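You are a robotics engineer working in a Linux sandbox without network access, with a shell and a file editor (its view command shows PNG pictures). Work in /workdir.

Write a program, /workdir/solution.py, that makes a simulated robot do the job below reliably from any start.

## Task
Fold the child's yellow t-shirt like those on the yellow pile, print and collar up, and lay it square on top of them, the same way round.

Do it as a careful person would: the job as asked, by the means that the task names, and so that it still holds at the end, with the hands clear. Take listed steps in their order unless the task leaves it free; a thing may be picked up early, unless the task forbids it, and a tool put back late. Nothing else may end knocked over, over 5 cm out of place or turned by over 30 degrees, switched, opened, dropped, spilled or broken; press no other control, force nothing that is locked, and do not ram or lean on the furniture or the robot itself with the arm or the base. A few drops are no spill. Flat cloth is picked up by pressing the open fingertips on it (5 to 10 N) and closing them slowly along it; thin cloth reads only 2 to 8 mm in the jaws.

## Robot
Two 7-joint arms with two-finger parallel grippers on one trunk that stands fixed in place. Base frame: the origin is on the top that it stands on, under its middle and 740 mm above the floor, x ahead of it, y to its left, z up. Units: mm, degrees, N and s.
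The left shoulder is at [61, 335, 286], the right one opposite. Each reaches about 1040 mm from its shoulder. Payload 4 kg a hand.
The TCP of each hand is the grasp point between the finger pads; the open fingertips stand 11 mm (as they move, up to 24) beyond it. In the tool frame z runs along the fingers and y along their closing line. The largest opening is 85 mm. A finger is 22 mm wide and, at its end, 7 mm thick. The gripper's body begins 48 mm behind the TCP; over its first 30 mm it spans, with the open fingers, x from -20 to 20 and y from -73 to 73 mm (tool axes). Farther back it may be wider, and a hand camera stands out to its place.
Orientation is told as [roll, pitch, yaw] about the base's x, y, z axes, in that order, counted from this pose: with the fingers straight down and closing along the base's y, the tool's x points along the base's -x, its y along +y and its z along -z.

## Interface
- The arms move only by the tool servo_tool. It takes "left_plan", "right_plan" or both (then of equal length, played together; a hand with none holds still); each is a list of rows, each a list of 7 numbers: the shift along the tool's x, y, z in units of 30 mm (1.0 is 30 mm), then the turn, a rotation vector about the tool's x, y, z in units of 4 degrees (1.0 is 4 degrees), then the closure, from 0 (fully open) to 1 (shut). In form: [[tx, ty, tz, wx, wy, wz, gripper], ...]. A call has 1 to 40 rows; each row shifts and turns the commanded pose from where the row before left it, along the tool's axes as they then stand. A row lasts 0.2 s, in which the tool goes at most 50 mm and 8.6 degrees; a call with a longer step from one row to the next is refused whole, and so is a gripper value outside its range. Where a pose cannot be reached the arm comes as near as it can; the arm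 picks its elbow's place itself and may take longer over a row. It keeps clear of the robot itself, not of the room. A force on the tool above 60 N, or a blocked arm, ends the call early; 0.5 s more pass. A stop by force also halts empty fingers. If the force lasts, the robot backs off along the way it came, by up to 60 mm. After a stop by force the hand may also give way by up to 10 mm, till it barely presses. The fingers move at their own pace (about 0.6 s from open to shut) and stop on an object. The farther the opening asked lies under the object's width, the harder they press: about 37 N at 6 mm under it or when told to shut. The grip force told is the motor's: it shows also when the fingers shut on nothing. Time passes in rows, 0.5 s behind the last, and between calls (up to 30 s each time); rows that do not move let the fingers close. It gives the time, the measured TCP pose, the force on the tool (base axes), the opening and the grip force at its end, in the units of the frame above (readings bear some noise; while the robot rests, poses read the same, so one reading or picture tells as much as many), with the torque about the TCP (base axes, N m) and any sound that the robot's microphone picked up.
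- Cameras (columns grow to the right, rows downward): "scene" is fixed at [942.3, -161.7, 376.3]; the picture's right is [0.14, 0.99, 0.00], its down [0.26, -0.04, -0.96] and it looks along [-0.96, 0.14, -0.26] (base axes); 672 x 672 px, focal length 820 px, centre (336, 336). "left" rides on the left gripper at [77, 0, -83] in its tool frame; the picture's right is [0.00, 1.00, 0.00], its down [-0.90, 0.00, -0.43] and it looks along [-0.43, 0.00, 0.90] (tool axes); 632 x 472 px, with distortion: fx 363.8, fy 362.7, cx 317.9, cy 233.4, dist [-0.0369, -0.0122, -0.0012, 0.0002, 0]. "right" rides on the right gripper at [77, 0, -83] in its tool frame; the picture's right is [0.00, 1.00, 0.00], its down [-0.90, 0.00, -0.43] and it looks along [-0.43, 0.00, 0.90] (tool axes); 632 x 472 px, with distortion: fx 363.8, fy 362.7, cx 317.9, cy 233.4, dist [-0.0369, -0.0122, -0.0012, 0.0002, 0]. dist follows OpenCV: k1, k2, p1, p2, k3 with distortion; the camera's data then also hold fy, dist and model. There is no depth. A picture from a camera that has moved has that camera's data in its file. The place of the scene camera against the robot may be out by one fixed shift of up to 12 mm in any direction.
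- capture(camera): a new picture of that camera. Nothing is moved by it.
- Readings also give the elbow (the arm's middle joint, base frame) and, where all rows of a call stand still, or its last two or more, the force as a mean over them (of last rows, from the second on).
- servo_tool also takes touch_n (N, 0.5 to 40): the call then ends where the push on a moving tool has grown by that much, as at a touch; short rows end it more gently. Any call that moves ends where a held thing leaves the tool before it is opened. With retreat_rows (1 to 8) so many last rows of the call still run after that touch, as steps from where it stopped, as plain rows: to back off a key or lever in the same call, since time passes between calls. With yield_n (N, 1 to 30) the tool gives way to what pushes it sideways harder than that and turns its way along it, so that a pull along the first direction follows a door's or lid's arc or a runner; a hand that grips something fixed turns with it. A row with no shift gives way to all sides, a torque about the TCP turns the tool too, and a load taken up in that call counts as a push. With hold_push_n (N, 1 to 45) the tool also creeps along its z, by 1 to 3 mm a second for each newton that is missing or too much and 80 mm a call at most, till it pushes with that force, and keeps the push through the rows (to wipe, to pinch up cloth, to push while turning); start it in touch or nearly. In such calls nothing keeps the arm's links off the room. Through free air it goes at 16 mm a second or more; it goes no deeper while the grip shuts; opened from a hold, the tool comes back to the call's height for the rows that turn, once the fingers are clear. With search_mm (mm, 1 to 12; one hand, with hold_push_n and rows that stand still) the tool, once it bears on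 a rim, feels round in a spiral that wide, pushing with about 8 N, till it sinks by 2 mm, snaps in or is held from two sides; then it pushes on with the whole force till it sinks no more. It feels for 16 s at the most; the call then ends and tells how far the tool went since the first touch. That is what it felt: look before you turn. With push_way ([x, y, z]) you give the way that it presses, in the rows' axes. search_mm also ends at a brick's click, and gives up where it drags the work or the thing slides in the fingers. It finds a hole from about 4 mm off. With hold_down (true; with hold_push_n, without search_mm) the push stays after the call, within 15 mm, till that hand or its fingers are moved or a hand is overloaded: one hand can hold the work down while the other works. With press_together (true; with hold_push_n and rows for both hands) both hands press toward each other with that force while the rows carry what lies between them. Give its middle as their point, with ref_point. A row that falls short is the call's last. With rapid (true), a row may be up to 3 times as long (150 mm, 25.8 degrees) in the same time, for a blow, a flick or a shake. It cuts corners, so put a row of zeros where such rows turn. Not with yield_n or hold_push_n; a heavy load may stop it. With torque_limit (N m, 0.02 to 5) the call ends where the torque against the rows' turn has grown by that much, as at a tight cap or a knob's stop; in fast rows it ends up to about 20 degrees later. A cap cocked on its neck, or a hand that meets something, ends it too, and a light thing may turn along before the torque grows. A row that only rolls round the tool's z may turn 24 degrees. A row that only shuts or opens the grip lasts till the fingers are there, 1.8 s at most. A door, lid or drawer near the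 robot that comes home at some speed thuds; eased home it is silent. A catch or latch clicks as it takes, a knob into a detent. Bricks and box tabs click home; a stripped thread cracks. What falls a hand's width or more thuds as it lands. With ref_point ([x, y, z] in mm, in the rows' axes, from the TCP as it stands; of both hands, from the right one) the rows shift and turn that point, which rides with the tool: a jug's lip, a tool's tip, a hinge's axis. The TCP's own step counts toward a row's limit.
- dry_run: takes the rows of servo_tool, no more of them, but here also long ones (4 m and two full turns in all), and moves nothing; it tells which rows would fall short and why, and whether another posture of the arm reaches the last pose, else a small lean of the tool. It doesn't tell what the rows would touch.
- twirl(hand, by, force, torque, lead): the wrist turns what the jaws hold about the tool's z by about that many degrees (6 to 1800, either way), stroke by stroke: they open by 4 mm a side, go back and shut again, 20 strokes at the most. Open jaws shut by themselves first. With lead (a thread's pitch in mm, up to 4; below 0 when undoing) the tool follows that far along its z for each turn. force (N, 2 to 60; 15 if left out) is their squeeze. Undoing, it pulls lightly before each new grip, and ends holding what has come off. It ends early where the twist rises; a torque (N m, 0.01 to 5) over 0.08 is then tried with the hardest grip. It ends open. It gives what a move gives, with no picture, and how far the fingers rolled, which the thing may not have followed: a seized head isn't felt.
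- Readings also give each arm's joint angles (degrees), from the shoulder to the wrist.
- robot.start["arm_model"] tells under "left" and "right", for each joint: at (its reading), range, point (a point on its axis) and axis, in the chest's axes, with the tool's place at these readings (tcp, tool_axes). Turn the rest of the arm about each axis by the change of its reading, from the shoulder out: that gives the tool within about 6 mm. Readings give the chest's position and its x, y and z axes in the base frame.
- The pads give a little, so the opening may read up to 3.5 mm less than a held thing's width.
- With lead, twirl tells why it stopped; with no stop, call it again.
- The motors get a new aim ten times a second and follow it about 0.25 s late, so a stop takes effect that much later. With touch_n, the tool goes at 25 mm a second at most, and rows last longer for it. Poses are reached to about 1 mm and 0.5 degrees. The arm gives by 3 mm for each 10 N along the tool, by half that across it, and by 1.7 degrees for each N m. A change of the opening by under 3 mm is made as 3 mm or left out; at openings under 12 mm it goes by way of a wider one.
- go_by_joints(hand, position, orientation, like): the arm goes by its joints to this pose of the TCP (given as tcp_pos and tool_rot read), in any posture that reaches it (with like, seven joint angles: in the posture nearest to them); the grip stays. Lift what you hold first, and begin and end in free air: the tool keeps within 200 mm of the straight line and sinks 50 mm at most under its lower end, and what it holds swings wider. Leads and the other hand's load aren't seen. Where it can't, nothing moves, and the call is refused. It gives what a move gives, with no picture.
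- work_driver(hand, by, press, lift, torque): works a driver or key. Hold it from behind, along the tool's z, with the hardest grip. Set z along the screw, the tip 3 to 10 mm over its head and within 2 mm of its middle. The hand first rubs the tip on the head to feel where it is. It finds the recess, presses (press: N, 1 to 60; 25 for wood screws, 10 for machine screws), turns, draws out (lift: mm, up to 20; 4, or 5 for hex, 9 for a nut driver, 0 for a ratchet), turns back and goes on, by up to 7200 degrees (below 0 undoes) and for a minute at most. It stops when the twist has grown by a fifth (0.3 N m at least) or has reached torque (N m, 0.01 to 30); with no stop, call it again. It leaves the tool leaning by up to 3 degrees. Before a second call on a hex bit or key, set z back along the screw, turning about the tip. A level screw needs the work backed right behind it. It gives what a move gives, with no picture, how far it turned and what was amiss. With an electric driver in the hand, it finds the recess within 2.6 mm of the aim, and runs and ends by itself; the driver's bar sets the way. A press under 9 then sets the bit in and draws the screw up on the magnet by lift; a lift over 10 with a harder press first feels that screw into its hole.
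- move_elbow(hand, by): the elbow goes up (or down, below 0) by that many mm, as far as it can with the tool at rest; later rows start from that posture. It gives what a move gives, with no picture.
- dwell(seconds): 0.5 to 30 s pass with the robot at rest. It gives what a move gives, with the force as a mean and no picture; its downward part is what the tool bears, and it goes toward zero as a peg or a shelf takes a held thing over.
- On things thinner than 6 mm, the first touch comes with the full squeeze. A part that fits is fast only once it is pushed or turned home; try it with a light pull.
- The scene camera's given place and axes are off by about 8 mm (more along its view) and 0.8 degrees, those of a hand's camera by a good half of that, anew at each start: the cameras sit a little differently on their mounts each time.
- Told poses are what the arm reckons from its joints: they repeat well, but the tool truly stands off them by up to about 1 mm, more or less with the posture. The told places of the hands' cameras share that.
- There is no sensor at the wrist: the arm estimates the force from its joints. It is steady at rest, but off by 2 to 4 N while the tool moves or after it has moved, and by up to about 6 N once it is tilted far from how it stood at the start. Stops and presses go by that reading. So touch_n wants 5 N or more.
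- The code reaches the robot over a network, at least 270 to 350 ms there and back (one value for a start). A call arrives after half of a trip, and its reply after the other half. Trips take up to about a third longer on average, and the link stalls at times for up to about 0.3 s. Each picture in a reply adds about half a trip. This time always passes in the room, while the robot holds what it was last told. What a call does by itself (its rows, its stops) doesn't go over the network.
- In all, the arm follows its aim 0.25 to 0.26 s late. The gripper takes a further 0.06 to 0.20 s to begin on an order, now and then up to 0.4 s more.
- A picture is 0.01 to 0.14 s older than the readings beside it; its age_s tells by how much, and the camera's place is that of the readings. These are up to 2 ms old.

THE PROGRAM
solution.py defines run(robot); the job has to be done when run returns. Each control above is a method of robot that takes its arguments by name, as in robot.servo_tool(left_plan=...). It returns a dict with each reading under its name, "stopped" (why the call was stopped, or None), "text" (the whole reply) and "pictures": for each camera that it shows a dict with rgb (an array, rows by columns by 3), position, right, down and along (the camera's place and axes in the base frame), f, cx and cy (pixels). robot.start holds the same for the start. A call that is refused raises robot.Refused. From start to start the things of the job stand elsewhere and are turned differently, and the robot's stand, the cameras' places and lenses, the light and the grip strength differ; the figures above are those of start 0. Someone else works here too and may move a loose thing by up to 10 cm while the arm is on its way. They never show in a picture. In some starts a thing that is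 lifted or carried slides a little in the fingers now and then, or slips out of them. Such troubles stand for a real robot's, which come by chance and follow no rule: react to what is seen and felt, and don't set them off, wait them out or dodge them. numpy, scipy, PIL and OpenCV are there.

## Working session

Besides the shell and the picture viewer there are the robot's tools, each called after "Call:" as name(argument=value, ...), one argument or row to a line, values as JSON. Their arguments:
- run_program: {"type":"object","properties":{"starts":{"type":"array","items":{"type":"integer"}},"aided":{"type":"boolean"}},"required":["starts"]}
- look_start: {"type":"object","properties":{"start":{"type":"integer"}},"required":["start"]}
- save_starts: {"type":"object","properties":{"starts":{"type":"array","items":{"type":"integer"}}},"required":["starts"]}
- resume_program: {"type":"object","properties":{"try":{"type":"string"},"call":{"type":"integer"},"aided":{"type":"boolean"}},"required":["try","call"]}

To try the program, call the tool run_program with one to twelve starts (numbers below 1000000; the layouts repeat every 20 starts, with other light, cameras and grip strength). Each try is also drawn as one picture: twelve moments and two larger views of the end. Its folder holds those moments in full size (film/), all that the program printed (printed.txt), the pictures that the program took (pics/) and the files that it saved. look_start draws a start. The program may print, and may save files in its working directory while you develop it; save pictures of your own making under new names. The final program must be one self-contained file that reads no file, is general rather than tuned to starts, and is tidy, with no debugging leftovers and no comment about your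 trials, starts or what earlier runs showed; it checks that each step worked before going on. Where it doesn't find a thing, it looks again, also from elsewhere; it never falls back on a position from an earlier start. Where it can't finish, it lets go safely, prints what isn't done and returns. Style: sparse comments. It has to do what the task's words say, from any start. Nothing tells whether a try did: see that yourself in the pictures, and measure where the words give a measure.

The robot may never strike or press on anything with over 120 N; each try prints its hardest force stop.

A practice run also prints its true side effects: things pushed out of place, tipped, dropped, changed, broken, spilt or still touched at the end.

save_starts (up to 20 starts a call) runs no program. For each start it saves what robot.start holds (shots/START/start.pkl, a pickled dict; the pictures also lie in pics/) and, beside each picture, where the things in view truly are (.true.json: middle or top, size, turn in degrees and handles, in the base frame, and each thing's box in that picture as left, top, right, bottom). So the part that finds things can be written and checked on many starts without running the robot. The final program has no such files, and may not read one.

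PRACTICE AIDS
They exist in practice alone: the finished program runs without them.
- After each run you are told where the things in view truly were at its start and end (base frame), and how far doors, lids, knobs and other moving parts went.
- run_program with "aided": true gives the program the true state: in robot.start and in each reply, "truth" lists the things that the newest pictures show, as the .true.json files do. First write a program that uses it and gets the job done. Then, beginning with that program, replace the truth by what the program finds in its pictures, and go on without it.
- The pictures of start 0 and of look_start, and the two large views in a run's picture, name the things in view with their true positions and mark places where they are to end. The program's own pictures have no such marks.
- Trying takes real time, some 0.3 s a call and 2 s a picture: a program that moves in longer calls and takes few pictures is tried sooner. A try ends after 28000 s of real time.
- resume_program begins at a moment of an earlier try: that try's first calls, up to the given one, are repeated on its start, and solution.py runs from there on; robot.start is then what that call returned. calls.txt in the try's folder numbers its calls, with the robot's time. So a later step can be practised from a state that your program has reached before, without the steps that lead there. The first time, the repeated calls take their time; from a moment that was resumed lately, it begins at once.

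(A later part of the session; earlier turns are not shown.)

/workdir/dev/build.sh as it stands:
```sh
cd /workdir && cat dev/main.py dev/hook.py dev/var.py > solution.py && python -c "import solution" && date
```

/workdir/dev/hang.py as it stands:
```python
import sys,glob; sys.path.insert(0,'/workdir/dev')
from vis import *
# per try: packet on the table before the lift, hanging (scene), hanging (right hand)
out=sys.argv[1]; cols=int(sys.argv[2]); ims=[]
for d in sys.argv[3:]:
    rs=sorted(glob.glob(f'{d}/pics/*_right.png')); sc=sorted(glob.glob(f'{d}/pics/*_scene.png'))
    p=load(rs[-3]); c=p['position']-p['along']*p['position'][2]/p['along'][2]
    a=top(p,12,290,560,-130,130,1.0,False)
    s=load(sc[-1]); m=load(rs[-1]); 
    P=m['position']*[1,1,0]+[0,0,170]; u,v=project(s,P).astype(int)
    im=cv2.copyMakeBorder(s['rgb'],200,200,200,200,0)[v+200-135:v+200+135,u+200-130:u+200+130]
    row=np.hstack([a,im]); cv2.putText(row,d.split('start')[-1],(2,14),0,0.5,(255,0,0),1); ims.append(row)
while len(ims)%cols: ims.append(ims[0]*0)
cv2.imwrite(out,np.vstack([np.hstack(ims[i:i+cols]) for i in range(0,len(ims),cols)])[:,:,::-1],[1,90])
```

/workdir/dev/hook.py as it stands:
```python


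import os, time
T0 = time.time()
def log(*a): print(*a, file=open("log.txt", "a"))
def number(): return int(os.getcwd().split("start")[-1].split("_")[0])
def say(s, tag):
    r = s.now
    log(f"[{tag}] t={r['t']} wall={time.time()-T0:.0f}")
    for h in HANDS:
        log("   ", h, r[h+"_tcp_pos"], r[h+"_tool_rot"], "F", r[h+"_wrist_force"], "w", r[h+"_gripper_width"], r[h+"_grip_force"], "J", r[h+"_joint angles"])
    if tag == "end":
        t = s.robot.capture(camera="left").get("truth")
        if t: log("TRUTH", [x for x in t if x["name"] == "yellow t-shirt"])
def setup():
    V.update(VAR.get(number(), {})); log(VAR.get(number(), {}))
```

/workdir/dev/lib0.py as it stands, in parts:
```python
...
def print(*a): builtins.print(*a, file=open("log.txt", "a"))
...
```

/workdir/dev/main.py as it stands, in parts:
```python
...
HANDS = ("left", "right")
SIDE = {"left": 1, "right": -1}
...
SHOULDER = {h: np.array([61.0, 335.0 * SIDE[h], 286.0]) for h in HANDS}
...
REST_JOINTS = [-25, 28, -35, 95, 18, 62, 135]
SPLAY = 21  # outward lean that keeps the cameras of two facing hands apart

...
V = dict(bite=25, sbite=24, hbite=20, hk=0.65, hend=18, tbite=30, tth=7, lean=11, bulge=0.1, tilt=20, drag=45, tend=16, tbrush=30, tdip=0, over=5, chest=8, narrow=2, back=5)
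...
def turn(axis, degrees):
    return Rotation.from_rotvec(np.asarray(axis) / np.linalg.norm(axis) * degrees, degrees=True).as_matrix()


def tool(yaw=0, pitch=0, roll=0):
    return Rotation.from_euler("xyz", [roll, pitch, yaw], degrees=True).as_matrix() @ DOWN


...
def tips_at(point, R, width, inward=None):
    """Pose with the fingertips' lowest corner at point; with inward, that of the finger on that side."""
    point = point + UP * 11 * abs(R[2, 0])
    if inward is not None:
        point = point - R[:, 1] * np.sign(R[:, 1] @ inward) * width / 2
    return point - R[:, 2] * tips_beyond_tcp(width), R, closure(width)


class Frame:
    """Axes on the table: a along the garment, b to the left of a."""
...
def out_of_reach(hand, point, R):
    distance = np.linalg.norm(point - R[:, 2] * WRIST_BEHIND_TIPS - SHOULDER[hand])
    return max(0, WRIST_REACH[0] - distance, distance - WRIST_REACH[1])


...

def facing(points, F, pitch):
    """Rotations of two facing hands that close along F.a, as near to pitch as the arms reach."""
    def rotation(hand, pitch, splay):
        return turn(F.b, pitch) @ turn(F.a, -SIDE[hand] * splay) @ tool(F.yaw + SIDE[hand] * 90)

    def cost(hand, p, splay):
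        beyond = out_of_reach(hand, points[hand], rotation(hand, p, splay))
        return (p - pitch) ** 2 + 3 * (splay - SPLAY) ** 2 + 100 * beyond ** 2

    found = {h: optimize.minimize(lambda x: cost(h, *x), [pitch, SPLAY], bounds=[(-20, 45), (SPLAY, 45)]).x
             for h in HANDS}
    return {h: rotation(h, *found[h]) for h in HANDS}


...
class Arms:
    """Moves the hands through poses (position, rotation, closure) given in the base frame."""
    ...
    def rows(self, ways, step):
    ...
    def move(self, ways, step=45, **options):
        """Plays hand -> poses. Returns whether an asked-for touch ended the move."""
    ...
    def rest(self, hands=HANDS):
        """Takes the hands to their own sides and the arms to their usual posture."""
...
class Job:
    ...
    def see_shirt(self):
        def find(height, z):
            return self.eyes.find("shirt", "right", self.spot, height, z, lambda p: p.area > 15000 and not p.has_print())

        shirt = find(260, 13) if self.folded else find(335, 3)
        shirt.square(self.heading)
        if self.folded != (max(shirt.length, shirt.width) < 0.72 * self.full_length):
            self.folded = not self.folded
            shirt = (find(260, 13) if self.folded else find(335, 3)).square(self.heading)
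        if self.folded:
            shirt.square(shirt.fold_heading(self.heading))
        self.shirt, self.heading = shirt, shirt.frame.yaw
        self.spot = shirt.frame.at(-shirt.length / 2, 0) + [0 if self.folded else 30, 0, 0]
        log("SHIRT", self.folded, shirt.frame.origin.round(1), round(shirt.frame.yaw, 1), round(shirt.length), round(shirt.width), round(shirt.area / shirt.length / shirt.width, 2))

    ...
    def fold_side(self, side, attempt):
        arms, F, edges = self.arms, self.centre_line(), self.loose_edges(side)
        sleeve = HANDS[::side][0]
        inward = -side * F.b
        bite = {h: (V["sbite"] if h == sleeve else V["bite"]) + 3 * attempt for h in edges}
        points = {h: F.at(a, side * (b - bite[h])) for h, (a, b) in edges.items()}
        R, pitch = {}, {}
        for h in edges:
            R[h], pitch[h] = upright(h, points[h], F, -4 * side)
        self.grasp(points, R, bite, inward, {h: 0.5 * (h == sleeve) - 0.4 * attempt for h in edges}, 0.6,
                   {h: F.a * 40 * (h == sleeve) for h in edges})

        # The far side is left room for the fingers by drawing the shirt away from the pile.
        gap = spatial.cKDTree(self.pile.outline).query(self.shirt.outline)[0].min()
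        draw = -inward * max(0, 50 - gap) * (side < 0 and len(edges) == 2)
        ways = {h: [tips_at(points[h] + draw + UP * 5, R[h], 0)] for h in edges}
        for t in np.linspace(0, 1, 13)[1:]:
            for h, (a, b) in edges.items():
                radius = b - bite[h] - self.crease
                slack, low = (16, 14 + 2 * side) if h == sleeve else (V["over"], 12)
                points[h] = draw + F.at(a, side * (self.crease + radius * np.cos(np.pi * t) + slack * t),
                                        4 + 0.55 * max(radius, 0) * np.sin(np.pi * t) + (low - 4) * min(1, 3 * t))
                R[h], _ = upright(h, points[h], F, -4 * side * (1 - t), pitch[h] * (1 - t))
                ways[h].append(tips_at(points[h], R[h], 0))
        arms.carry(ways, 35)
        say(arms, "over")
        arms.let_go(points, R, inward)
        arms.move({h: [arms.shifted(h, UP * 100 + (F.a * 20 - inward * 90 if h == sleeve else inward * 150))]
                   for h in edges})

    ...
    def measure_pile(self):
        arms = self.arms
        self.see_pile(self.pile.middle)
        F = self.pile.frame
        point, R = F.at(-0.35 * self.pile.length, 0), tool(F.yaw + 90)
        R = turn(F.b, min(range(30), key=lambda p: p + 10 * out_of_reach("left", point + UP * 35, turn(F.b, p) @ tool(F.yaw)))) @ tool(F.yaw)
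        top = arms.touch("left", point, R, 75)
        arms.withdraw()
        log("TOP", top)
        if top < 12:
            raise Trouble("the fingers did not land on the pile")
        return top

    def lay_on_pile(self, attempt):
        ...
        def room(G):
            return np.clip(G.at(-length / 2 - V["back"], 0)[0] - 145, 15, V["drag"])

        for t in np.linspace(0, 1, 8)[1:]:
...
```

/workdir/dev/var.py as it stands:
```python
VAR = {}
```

View /workdir/v/a.jpg

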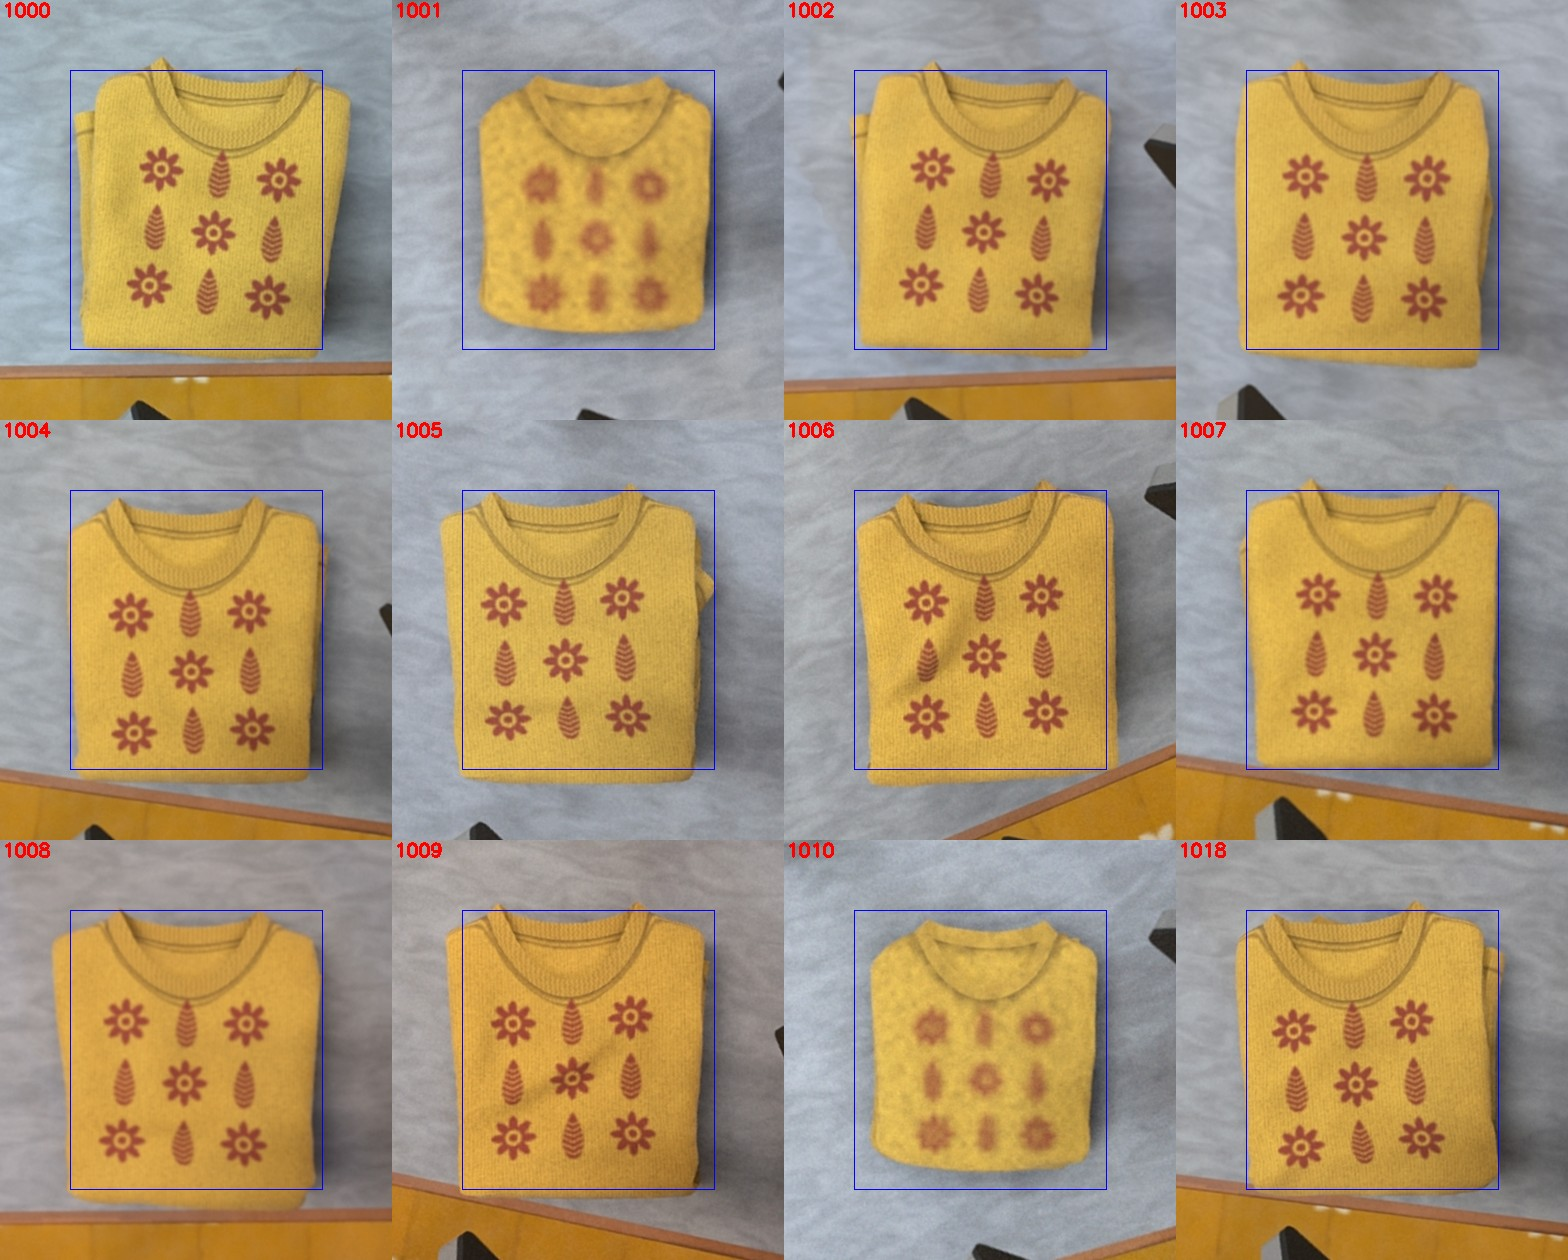

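```bash
cd /workdir && sed -i 's/200,200,200,200,0)\[v+200-135:v+200+135,u+200-130:u+200+130\]/400,400,400,400,0)[v+400-135:v+400+135,u+400-130:u+400+130]/' dev/hang.py && python dev/hang.py v/b.jpg 3 runs/011_start10{00,02,03,04,05,06,07,08,09,18}
```

```text
(no output)
```

View /workdir/v/b.jpg

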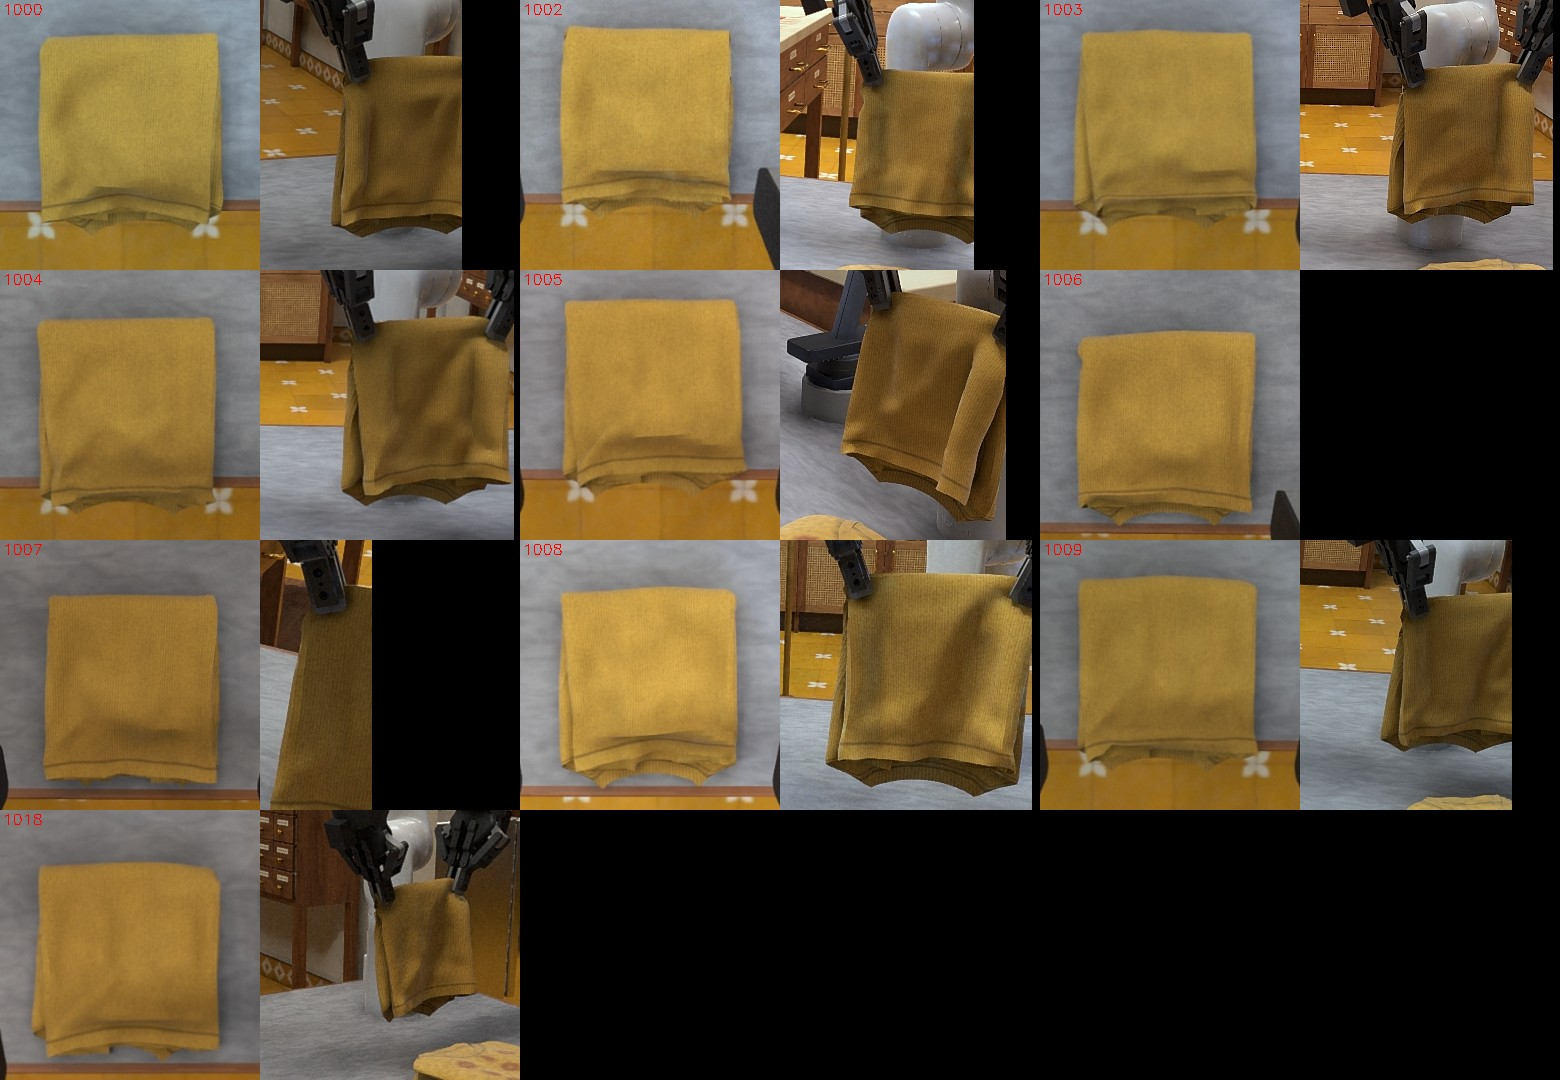

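```bash
cd /workdir && cp dev/main.py dev/main_v2.py && cat > dev/e7.py <<'E'

def run(robot):
    import re
    arms = Arms(robot); arms.rest()
    def pose(F, z, pitch):
        pts = {h: F.at(0, 67 * SIDE[h], z) for h in HANDS}
        R = facing(pts, F, pitch)
        return {h: tips_at(pts[h], R[h], 0) for h in HANDS}
    p = pose(Frame([350, 0], 0), 150, -11)
    arms.move({h: [p[h]] for h in HANDS})
    first = True
    yaw = [-25, -15, 0, 15][number() % 4]
    for pitch in (0, 15, 30, 45):
        res = []
        for y in (250, 300, 350, 400, 450, 500):
            ps = [pose(Frame([400, 0], 0), 245, 0), pose(Frame([350, y / 2], yaw / 2), 245, pitch / 2)] + [pose(Frame([x, y], yaw), 245, pitch) for x in range(300, 90, -10)]
            at = dict(arms.aim); rows = {h: [] for h in HANDS}
            for g in ps:
                for h in HANDS:
                    rows[h].append([*(at[h][1].T @ (g[h][0] - at[h][0]) / 30), *(Rotation.from_matrix(at[h][1].T @ g[h][1]).as_rotvec(degrees=True) / 4), 1.0])
                at = g
            r = robot.dry_run(left_plan=rows["left"], right_plan=rows["right"])
            if first: log(r); first = False
            log(yaw, pitch, y, r["text"][:700].replace("\n", " | "))
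E
cat dev/main.py dev/hook.py dev/var.py dev/e7.py > solution.py
```

```text
(no output)
```

Call:
run_program(
  starts=[0,1,2,3],
  aided=true,
)

```text
start 0: the program ran to its end; ended at 17 s after 27 calls; force stops 0; side effects: none; picture: runs/012_start0/film.png
truly, at the start (base frame, mm): yellow t-shirt middle [255.0, -40.0, 2.0], its own corners (two of the hem, then the upper outer ends) [[460.0, 111.0, 2.0], [460.0, -191.0, 3.0], [154.0, -270.0, 3.0], [154.0, 190.0, 3.0]], the middle of its top edge [75.0, -40.0, 2.0], 100% lying open; folded yellow t-shirt middle [367.0, 256.0, 30.0], turned 89.0 degrees; folded yellow t-shirt middle [372.0, 250.0, 10.0], turned 86.0 degrees
truly, at the end (base frame, mm): yellow t-shirt middle [255.0, -40.0, 2.0], its own corners (two of the hem, then the upper outer ends) [[460.0, 111.0, 2.0], [460.0, -191.0, 3.0], [154.0, -270.0, 3.0], [154.0, 190.0, 3.0]], the middle of its top edge [75.0, -40.0, 2.0], 100% lying open; folded yellow t-shirt middle [367.0, 256.0, 30.0], turned 89.0 degrees; folded yellow t-shirt middle [372.0, 250.0, 10.0], turned 86.0 degrees

start 1: the program ran to its end; ended at 19 s after 27 calls; force stops 0; side effects: none; picture: runs/012_start1/film.png
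truly, at the start (base frame, mm): yellow t-shirt middle [315.0, -4.0, 2.0], its own corners (two of the hem, then the upper outer ends) [[518.0, 150.0, 2.0], [523.0, -151.0, 3.0], [218.0, -236.0, 3.0], [210.0, 224.0, 3.0]], the middle of its top edge [135.0, -7.0, 2.0], 100% lying open; folded yellow t-shirt middle [305.0, 425.0, 30.0], turned 76.0 degrees; folded yellow t-shirt middle [310.0, 418.0, 10.0], turned 73.0 degrees
truly, at the end (base frame, mm): yellow t-shirt middle [315.0, -4.0, 2.0], its own corners (two of the hem, then the upper outer ends) [[518.0, 150.0, 2.0], [523.0, -151.0, 3.0], [218.0, -236.0, 3.0], [210.0, 224.0, 3.0]], the middle of its top edge [135.0, -7.0, 2.0], 100% lying open; folded yellow t-shirt middle [305.0, 425.0, 30.0], turned 76.0 degrees; folded yellow t-shirt middle [310.0, 418.0, 10.0], turned 73.0 degrees

start 2: the program ran to its end; ended at 16 s after 27 calls; force stops 0; side effects: none; picture: runs/012_start2/film.png
truly, at the start (base frame, mm): yellow t-shirt middle [255.0, 10.0, 2.0], its own corners (two of the hem, then the upper outer ends) [[460.0, 161.0, 2.0], [460.0, -141.0, 3.0], [154.0, -220.0, 3.0], [154.0, 240.0, 3.0]], the middle of its top edge [75.0, 10.0, 2.0], 100% lying open; folded yellow t-shirt middle [357.0, 339.0, 30.0], turned 88.0 degrees; folded yellow t-shirt middle [363.0, 333.0, 10.0], turned 85.0 degrees
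truly, at the end (base frame, mm): yellow t-shirt middle [255.0, 10.0, 2.0], its own corners (two of the hem, then the upper outer ends) [[460.0, 161.0, 2.0], [460.0, -141.0, 3.0], [154.0, -220.0, 3.0], [154.0, 240.0, 3.0]], the middle of its top edge [75.0, 10.0, 2.0], 100% lying open; folded yellow t-shirt middle [357.0, 339.0, 30.0], turned 88.0 degrees; folded yellow t-shirt middle [363.0, 333.0, 10.0], turned 85.0 degrees

start 3: the program ran to its end; ended at 20 s after 27 calls; force stops 0; side effects: none; picture: runs/012_start3/film.png
truly, at the start (base frame, mm): yellow t-shirt middle [255.0, 10.0, 2.0], its own corners (two of the hem, then the upper outer ends) [[460.0, 161.0, 2.0], [460.0, -141.0, 3.0], [154.0, -220.0, 3.0], [154.0, 240.0, 3.0]], the middle of its top edge [75.0, 10.0, 2.0], 100% lying open; folded yellow t-shirt middle [282.0, 363.0, 30.0], turned 103.0 degrees; folded yellow t-shirt middle [289.0, 359.0, 10.0], turned 100.0 degrees
truly, at the end (base frame, mm): yellow t-shirt middle [255.0, 10.0, 2.0], its own corners (two of the hem, then the upper outer ends) [[460.0, 161.0, 2.0], [460.0, -141.0, 3.0], [154.0, -220.0, 3.0], [154.0, 240.0, 3.0]], the middle of its top edge [75.0, 10.0, 2.0], 100% lying open; folded yellow t-shirt middle [282.0, 363.0, 30.0], turned 103.0 degrees; folded yellow t-shirt middle [289.0, 359.0, 10.0], turned 100.0 degrees
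truly, parts that move: brown mailer right inner wall turns from 90 (shut) to 0 (open) degrees: 0 at the start, 0 to 0 on the way, 0 at the end; brown mailer right front ear turns from 90 (shut) to 0 (open) degrees: -0 at the start, -0 to -0 on the way, -0 at the end
```

```bash
cd /workdir; sed -n 1,4p runs/012_start1/log.txt | cut -c1-1500; python - <<'E'
import re
for s in range(4):
    for l in open(f'/workdir/runs/012_start{s}/log.txt').read().splitlines()[1:]:
        t=l.split(' ',3); rows=re.findall(r'(left|right)[^|]*?rows? (\d+)',t[3])
        print(t[:3],[(h,330-10*int(r)) for h,r in rows][:3],end='  ' if t[2]!='500' else '\n')
E
```

```text
{'stopped': None, 'text': "left hand would fall short: row 20, 21, 22, 23 (row 20: the arm would meet the robot's body; short by 10.0 mm and 0.0 degrees; no clear posture reaches the last pose from here)", 'left hand would fall short': "row 20, 21, 22, 23 (row 20: the arm would meet the robot's body; short by 10.0 mm and 0.0 degrees; no clear posture reaches the last pose from here)", 'truth': [{'name': 'yellow t-shirt', 'centre': [315.0, -4.0, 2.0], 'corners': [[518.0, 150.0, 2.0], [210.0, 224.0, 3.0], [218.0, -236.0, 3.0], [523.0, -151.0, 3.0]], 'top_z': 8.0, 'own_corners': [[518.0, 150.0, 2.0], [523.0, -151.0, 3.0], [218.0, -236.0, 3.0], [210.0, 224.0, 3.0]], 'lies_open': 1.0, 'neck': [135.0, -7.0, 2.0]}, {'name': 'folded yellow t-shirt', 'centre': [305.0, 425.0, 30.0], 'size': [180.0, 199.0, 20.0], 'yaw': 76.0, 'tilt': 0, 'foot_top_z': [20.0, 41.0]}, {'name': 'folded yellow t-shirt', 'centre': [310.0, 418.0, 10.0], 'size': [180.0, 199.0, 20.0], 'yaw': 73.0, 'tilt': 0, 'foot_top_z': [0.0, 20.0]}, {'name': 'indigo packet', 'centre': [315.0, -460.0, 11.0], 'size': [70.0, 50.0, 22.0], 'yaw': 98.0, 'tilt': 0, 'foot_top_z':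 [0.0, 22.0]}], 'pictures': {}}
-15 0 250 left hand would fall short: row 20, 21, 22, 23 (row 20: the arm would meet the robot's body; short by 10.0 mm and 0.0 degrees; no clear posture reaches the last pose from here)
-15 0 300 every row is in reach
-15 0 350 right hand would fall short: row 20, 21 (row 20: the arm would meet the other arm; short by 9.0 mm and 0.0 degrees; no clear posture reaches the last pose from here)
['-25', '0', '250'] [('left', 120)]  ['-25', '0', '300'] []  ['-25', '0', '350'] [('right', 170)]  ['-25', '0', '400'] []  ['-25', '0', '450'] [('right', 190)]  ['-25', '0', '500'] [('right', 190)]
['-25', '15', '250'] []  ['-25', '15', '300'] []  ['-25', '15', '350'] [('right', 140)]  ['-25', '15', '400'] []  ['-25', '15', '450'] [('right', 160)]  ['-25', '15', '500'] [('right', 150)]
['-25', '30', '250'] []  ['-25', '30', '300'] []  ['-25', '30', '350'] [('right', 140)]  ['-25', '30', '400'] [('right', 150)]  ['-25', '30', '450'] []  ['-25', '30', '500'] [('right', 140)]
['-25', '45', '250'] []  ['-25', '45', '300'] []  ['-25', '45', '350'] [('right', 120)]  ['-25', '45', '400'] [('right', 150)]  ['-25', '45', '450'] [('right', 130)]  ['-25', '45', '500'] [('right', 130)]
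['-15', '0', '250'] [('left', 130)]  ['-15', '0', '300'] []  ['-15', '0', '350'] [('right', 130)]  ['-15', '0', '400'] [('right', 200)]  ['-15', '0', '450'] [('right', 180)]  ['-15', '0', '500'] [('right', 170)]
['-15', '15', '250'] [('left', 110)]  ['-15', '15', '300'] []  ['-15', '15', '350'] [('right', 110)]  ['-15', '15', '400'] [('right', 170)]  ['-15', '15', '450'] [('right', 150)]  ['-15', '15', '500'] [('right', 130)]
['-15', '30', '250'] []  ['-15', '30', '300'] []  ['-15', '30', '350'] [('right', 130)]  ['-15', '30', '400'] [('right', 150)]  ['-15', '30', '450'] [('right', 130)]  ['-15', '30', '500'] [('right', 120)]
['-15', '45', '250'] []  ['-15', '45', '300'] []  ['-15', '45', '350'] [('right', 120)]  ['-15', '45', '400'] [('right', 140)]  ['-15', '45', '450'] [('right', 120)]  ['-15', '45', '500'] [('right', 110)]
['0', '0', '250'] [('left', 160)]  ['0', '0', '300'] [('left', 110)]  ['0', '0', '350'] []  ['0', '0', '400'] [('right', 150)]  ['0', '0', '450'] [('right', 170)]  ['0', '0', '500'] [('right', 130)]
['0', '15', '250'] [('left', 140)]  ['0', '15', '300'] [('left', 110)]  ['0', '15', '350'] []  ['0', '15', '400'] [('right', 140)]  ['0', '15', '450'] [('right', 140)]  ['0', '15', '500'] [('right', 110)]
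['0', '30', '250'] [('left', 120)]  ['0', '30', '300'] [('left', 100)]  ['0', '30', '350'] [('right', 110)]  ['0', '30', '400'] []  ['0', '30', '450'] [('right', 120)]  ['0', '30', '500'] []
['0', '45', '250'] [('left', 120)]  ['0', '45', '300'] [('left', 100)]  ['0', '45', '350'] [('right', 110)]  ['0', '45', '400'] [('right', 120)]  ['0', '45', '450'] []  ['0', '45', '500'] []
['15', '0', '250'] [('left', 190)]  ['15', '0', '300'] [('left', 150)]  ['15', '0', '350'] []  ['15', '0', '400'] [('right', 120)]  ['15', '0', '450'] [('right', 130)]  ['15', '0', '500'] []
['15', '15', '250'] [('left', 160)]  ['15', '15', '300'] [('left', 130)]  ['15', '15', '350'] []  ['15', '15', '400'] [('right', 100)]  ['15', '15', '450'] [('right', 120)]  ['15', '15', '500'] []
['15', '30', '250'] [('left', 140)]  ['15', '30', '300'] [('left', 120)]  ['15', '30', '350'] []  ['15', '30', '400'] [('right', 100)]  ['15', '30', '450'] []  ['15', '30', '500'] []
['15', '45', '250'] [('left', 140)]  ['15', '45', '300'] [('left', 120)]  ['15', '45', '350'] []  ['15', '45', '400'] [('right', 100)]  ['15', '45', '450'] []  ['15', '45', '500'] []
```

```bash
cd /workdir && python - <<'E'
import re
s=open('dev/main.py').read()
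s=s.replace('''SPLAY = 21  #''','''SHOULDER_ROOM = 135  # from a shoulder's column to the middle of a gripper's body
SPLAY = 21  #''')
s=s.replace('''def facing(points, F, pitch):
    """Rotations of two facing hands that close along F.a, as near to pitch as the arms reach."""
    def rotation(hand, pitch, splay):
        return turn(F.b, pitch) @ turn(F.a, -SIDE[hand] * splay) @ tool(F.yaw + SIDE[hand] * 90)

    def cost(hand, p, splay):
        beyond = out_of_reach(hand, points[hand], rotation(hand, p, splay))
        return (p - pitch) ** 2 + 3 * (splay - SPLAY) ** 2 + 100 * beyond ** 2

    found = {h: optimize.minimize(lambda x: cost(h, *x), [pitch, SPLAY], bounds=[(-20, 45), (SPLAY, 45)]).x
             for h in HANDS}
    return {h: rotation(h, *found[h]) for h in HANDS}
''','''def splayed(hand, F, pitch, splay=SPLAY):
    return turn(F.b, pitch) @ turn(F.a, -SIDE[hand] * splay) @ tool(F.yaw + SIDE[hand] * 90)


def crowded(points, F, pitch):
    """Whether one of two facing hands comes too near a shoulder."""
    bodies = [points[h] - splayed(h, F, pitch)[:, 2] * 110 for h in HANDS]
    return any(np.linalg.norm((body - SHOULDER[h])[:2]) < SHOULDER_ROOM for body in bodies for h in HANDS)


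def facing(points, F, pitch):
    """Rotations of two facing hands that close along F.a, as near to pitch as the arms can go."""
    while pitch < 42 and crowded(points, F, pitch):
        pitch += 1

    def cost(hand, p, splay):
        beyond = out_of_reach(hand, points[hand], splayed(hand, F, p, splay))
        return (p - pitch) ** 2 + 3 * (splay - SPLAY) ** 2 + 100 * beyond ** 2

    found = {h: optimize.minimize(lambda x: cost(h, *x), [pitch, SPLAY], bounds=[(-20, 45), (SPLAY, 45)]).x
             for h in HANDS}
    return {h: splayed(h, F, *found[h]) for h in HANDS}
''')
s=s.replace('''            return np.clip(G.at(-length / 2 - V["back"], 0)[0] - 145, 15, V["drag"])
''','''            return next((drag for drag in range(V["drag"], 15, -2) if not crowded(
                {h: G.at(-length / 2 - V["back"] - drag, across[h]) for h in HANDS}, G, 30)), 15)
''')
s=s.replace('''                radius = b - bite[h] - self.crease
                slack, low = (16, 14 + 2 * side) if h == sleeve else (V["over"], 12)
                points[h] = draw + F.at(a, side * (self.crease + radius * np.cos(np.pi * t) + slack * t),
''','''                crease = self.crease - V["taper"] * (h != sleeve)
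                radius = b - bite[h] - crease
                slack, low = (16, 14 + 2 * side) if h == sleeve else (V["over"], 12)
                points[h] = draw + F.at(a - radius * (1 - np.cos(np.pi * t)) * V["taper"] / 300,
                                        side * (crease + radius * np.cos(np.pi * t) + slack * t),
''')
s=s.replace('back=5)','back=9, taper=5)')
s=s.replace('''        point, R = F.at(-0.35 * self.pile.length, 0), tool(F.yaw + 90)
''','''        point = F.at(-0.35 * self.pile.length, 0)
''')
open('dev/main.py','w').write(s)
h=open('dev/hook.py').read()
h=h.replace('''    if tag == "end":''','''    for x in r.get("truth") or []:
        if x["name"] == "yellow t-shirt": log("T", tag, x)
    if tag == "end":''')
open('dev/hook.py','w').write(h)
E
sed -i 's/        self.shirt, self.heading = shirt, shirt.frame.yaw/&\n        say(self.arms, "seen")/' dev/main.py
cat > dev/var.py <<'E'
VAR = {0: dict(taper=0), 2: dict(taper=0), 4: dict(taper=10), 11: dict(taper=10), 12: dict(taper=10), 13: dict(taper=10)}
E
sh dev/build.sh
```

```text
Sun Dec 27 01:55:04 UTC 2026
```

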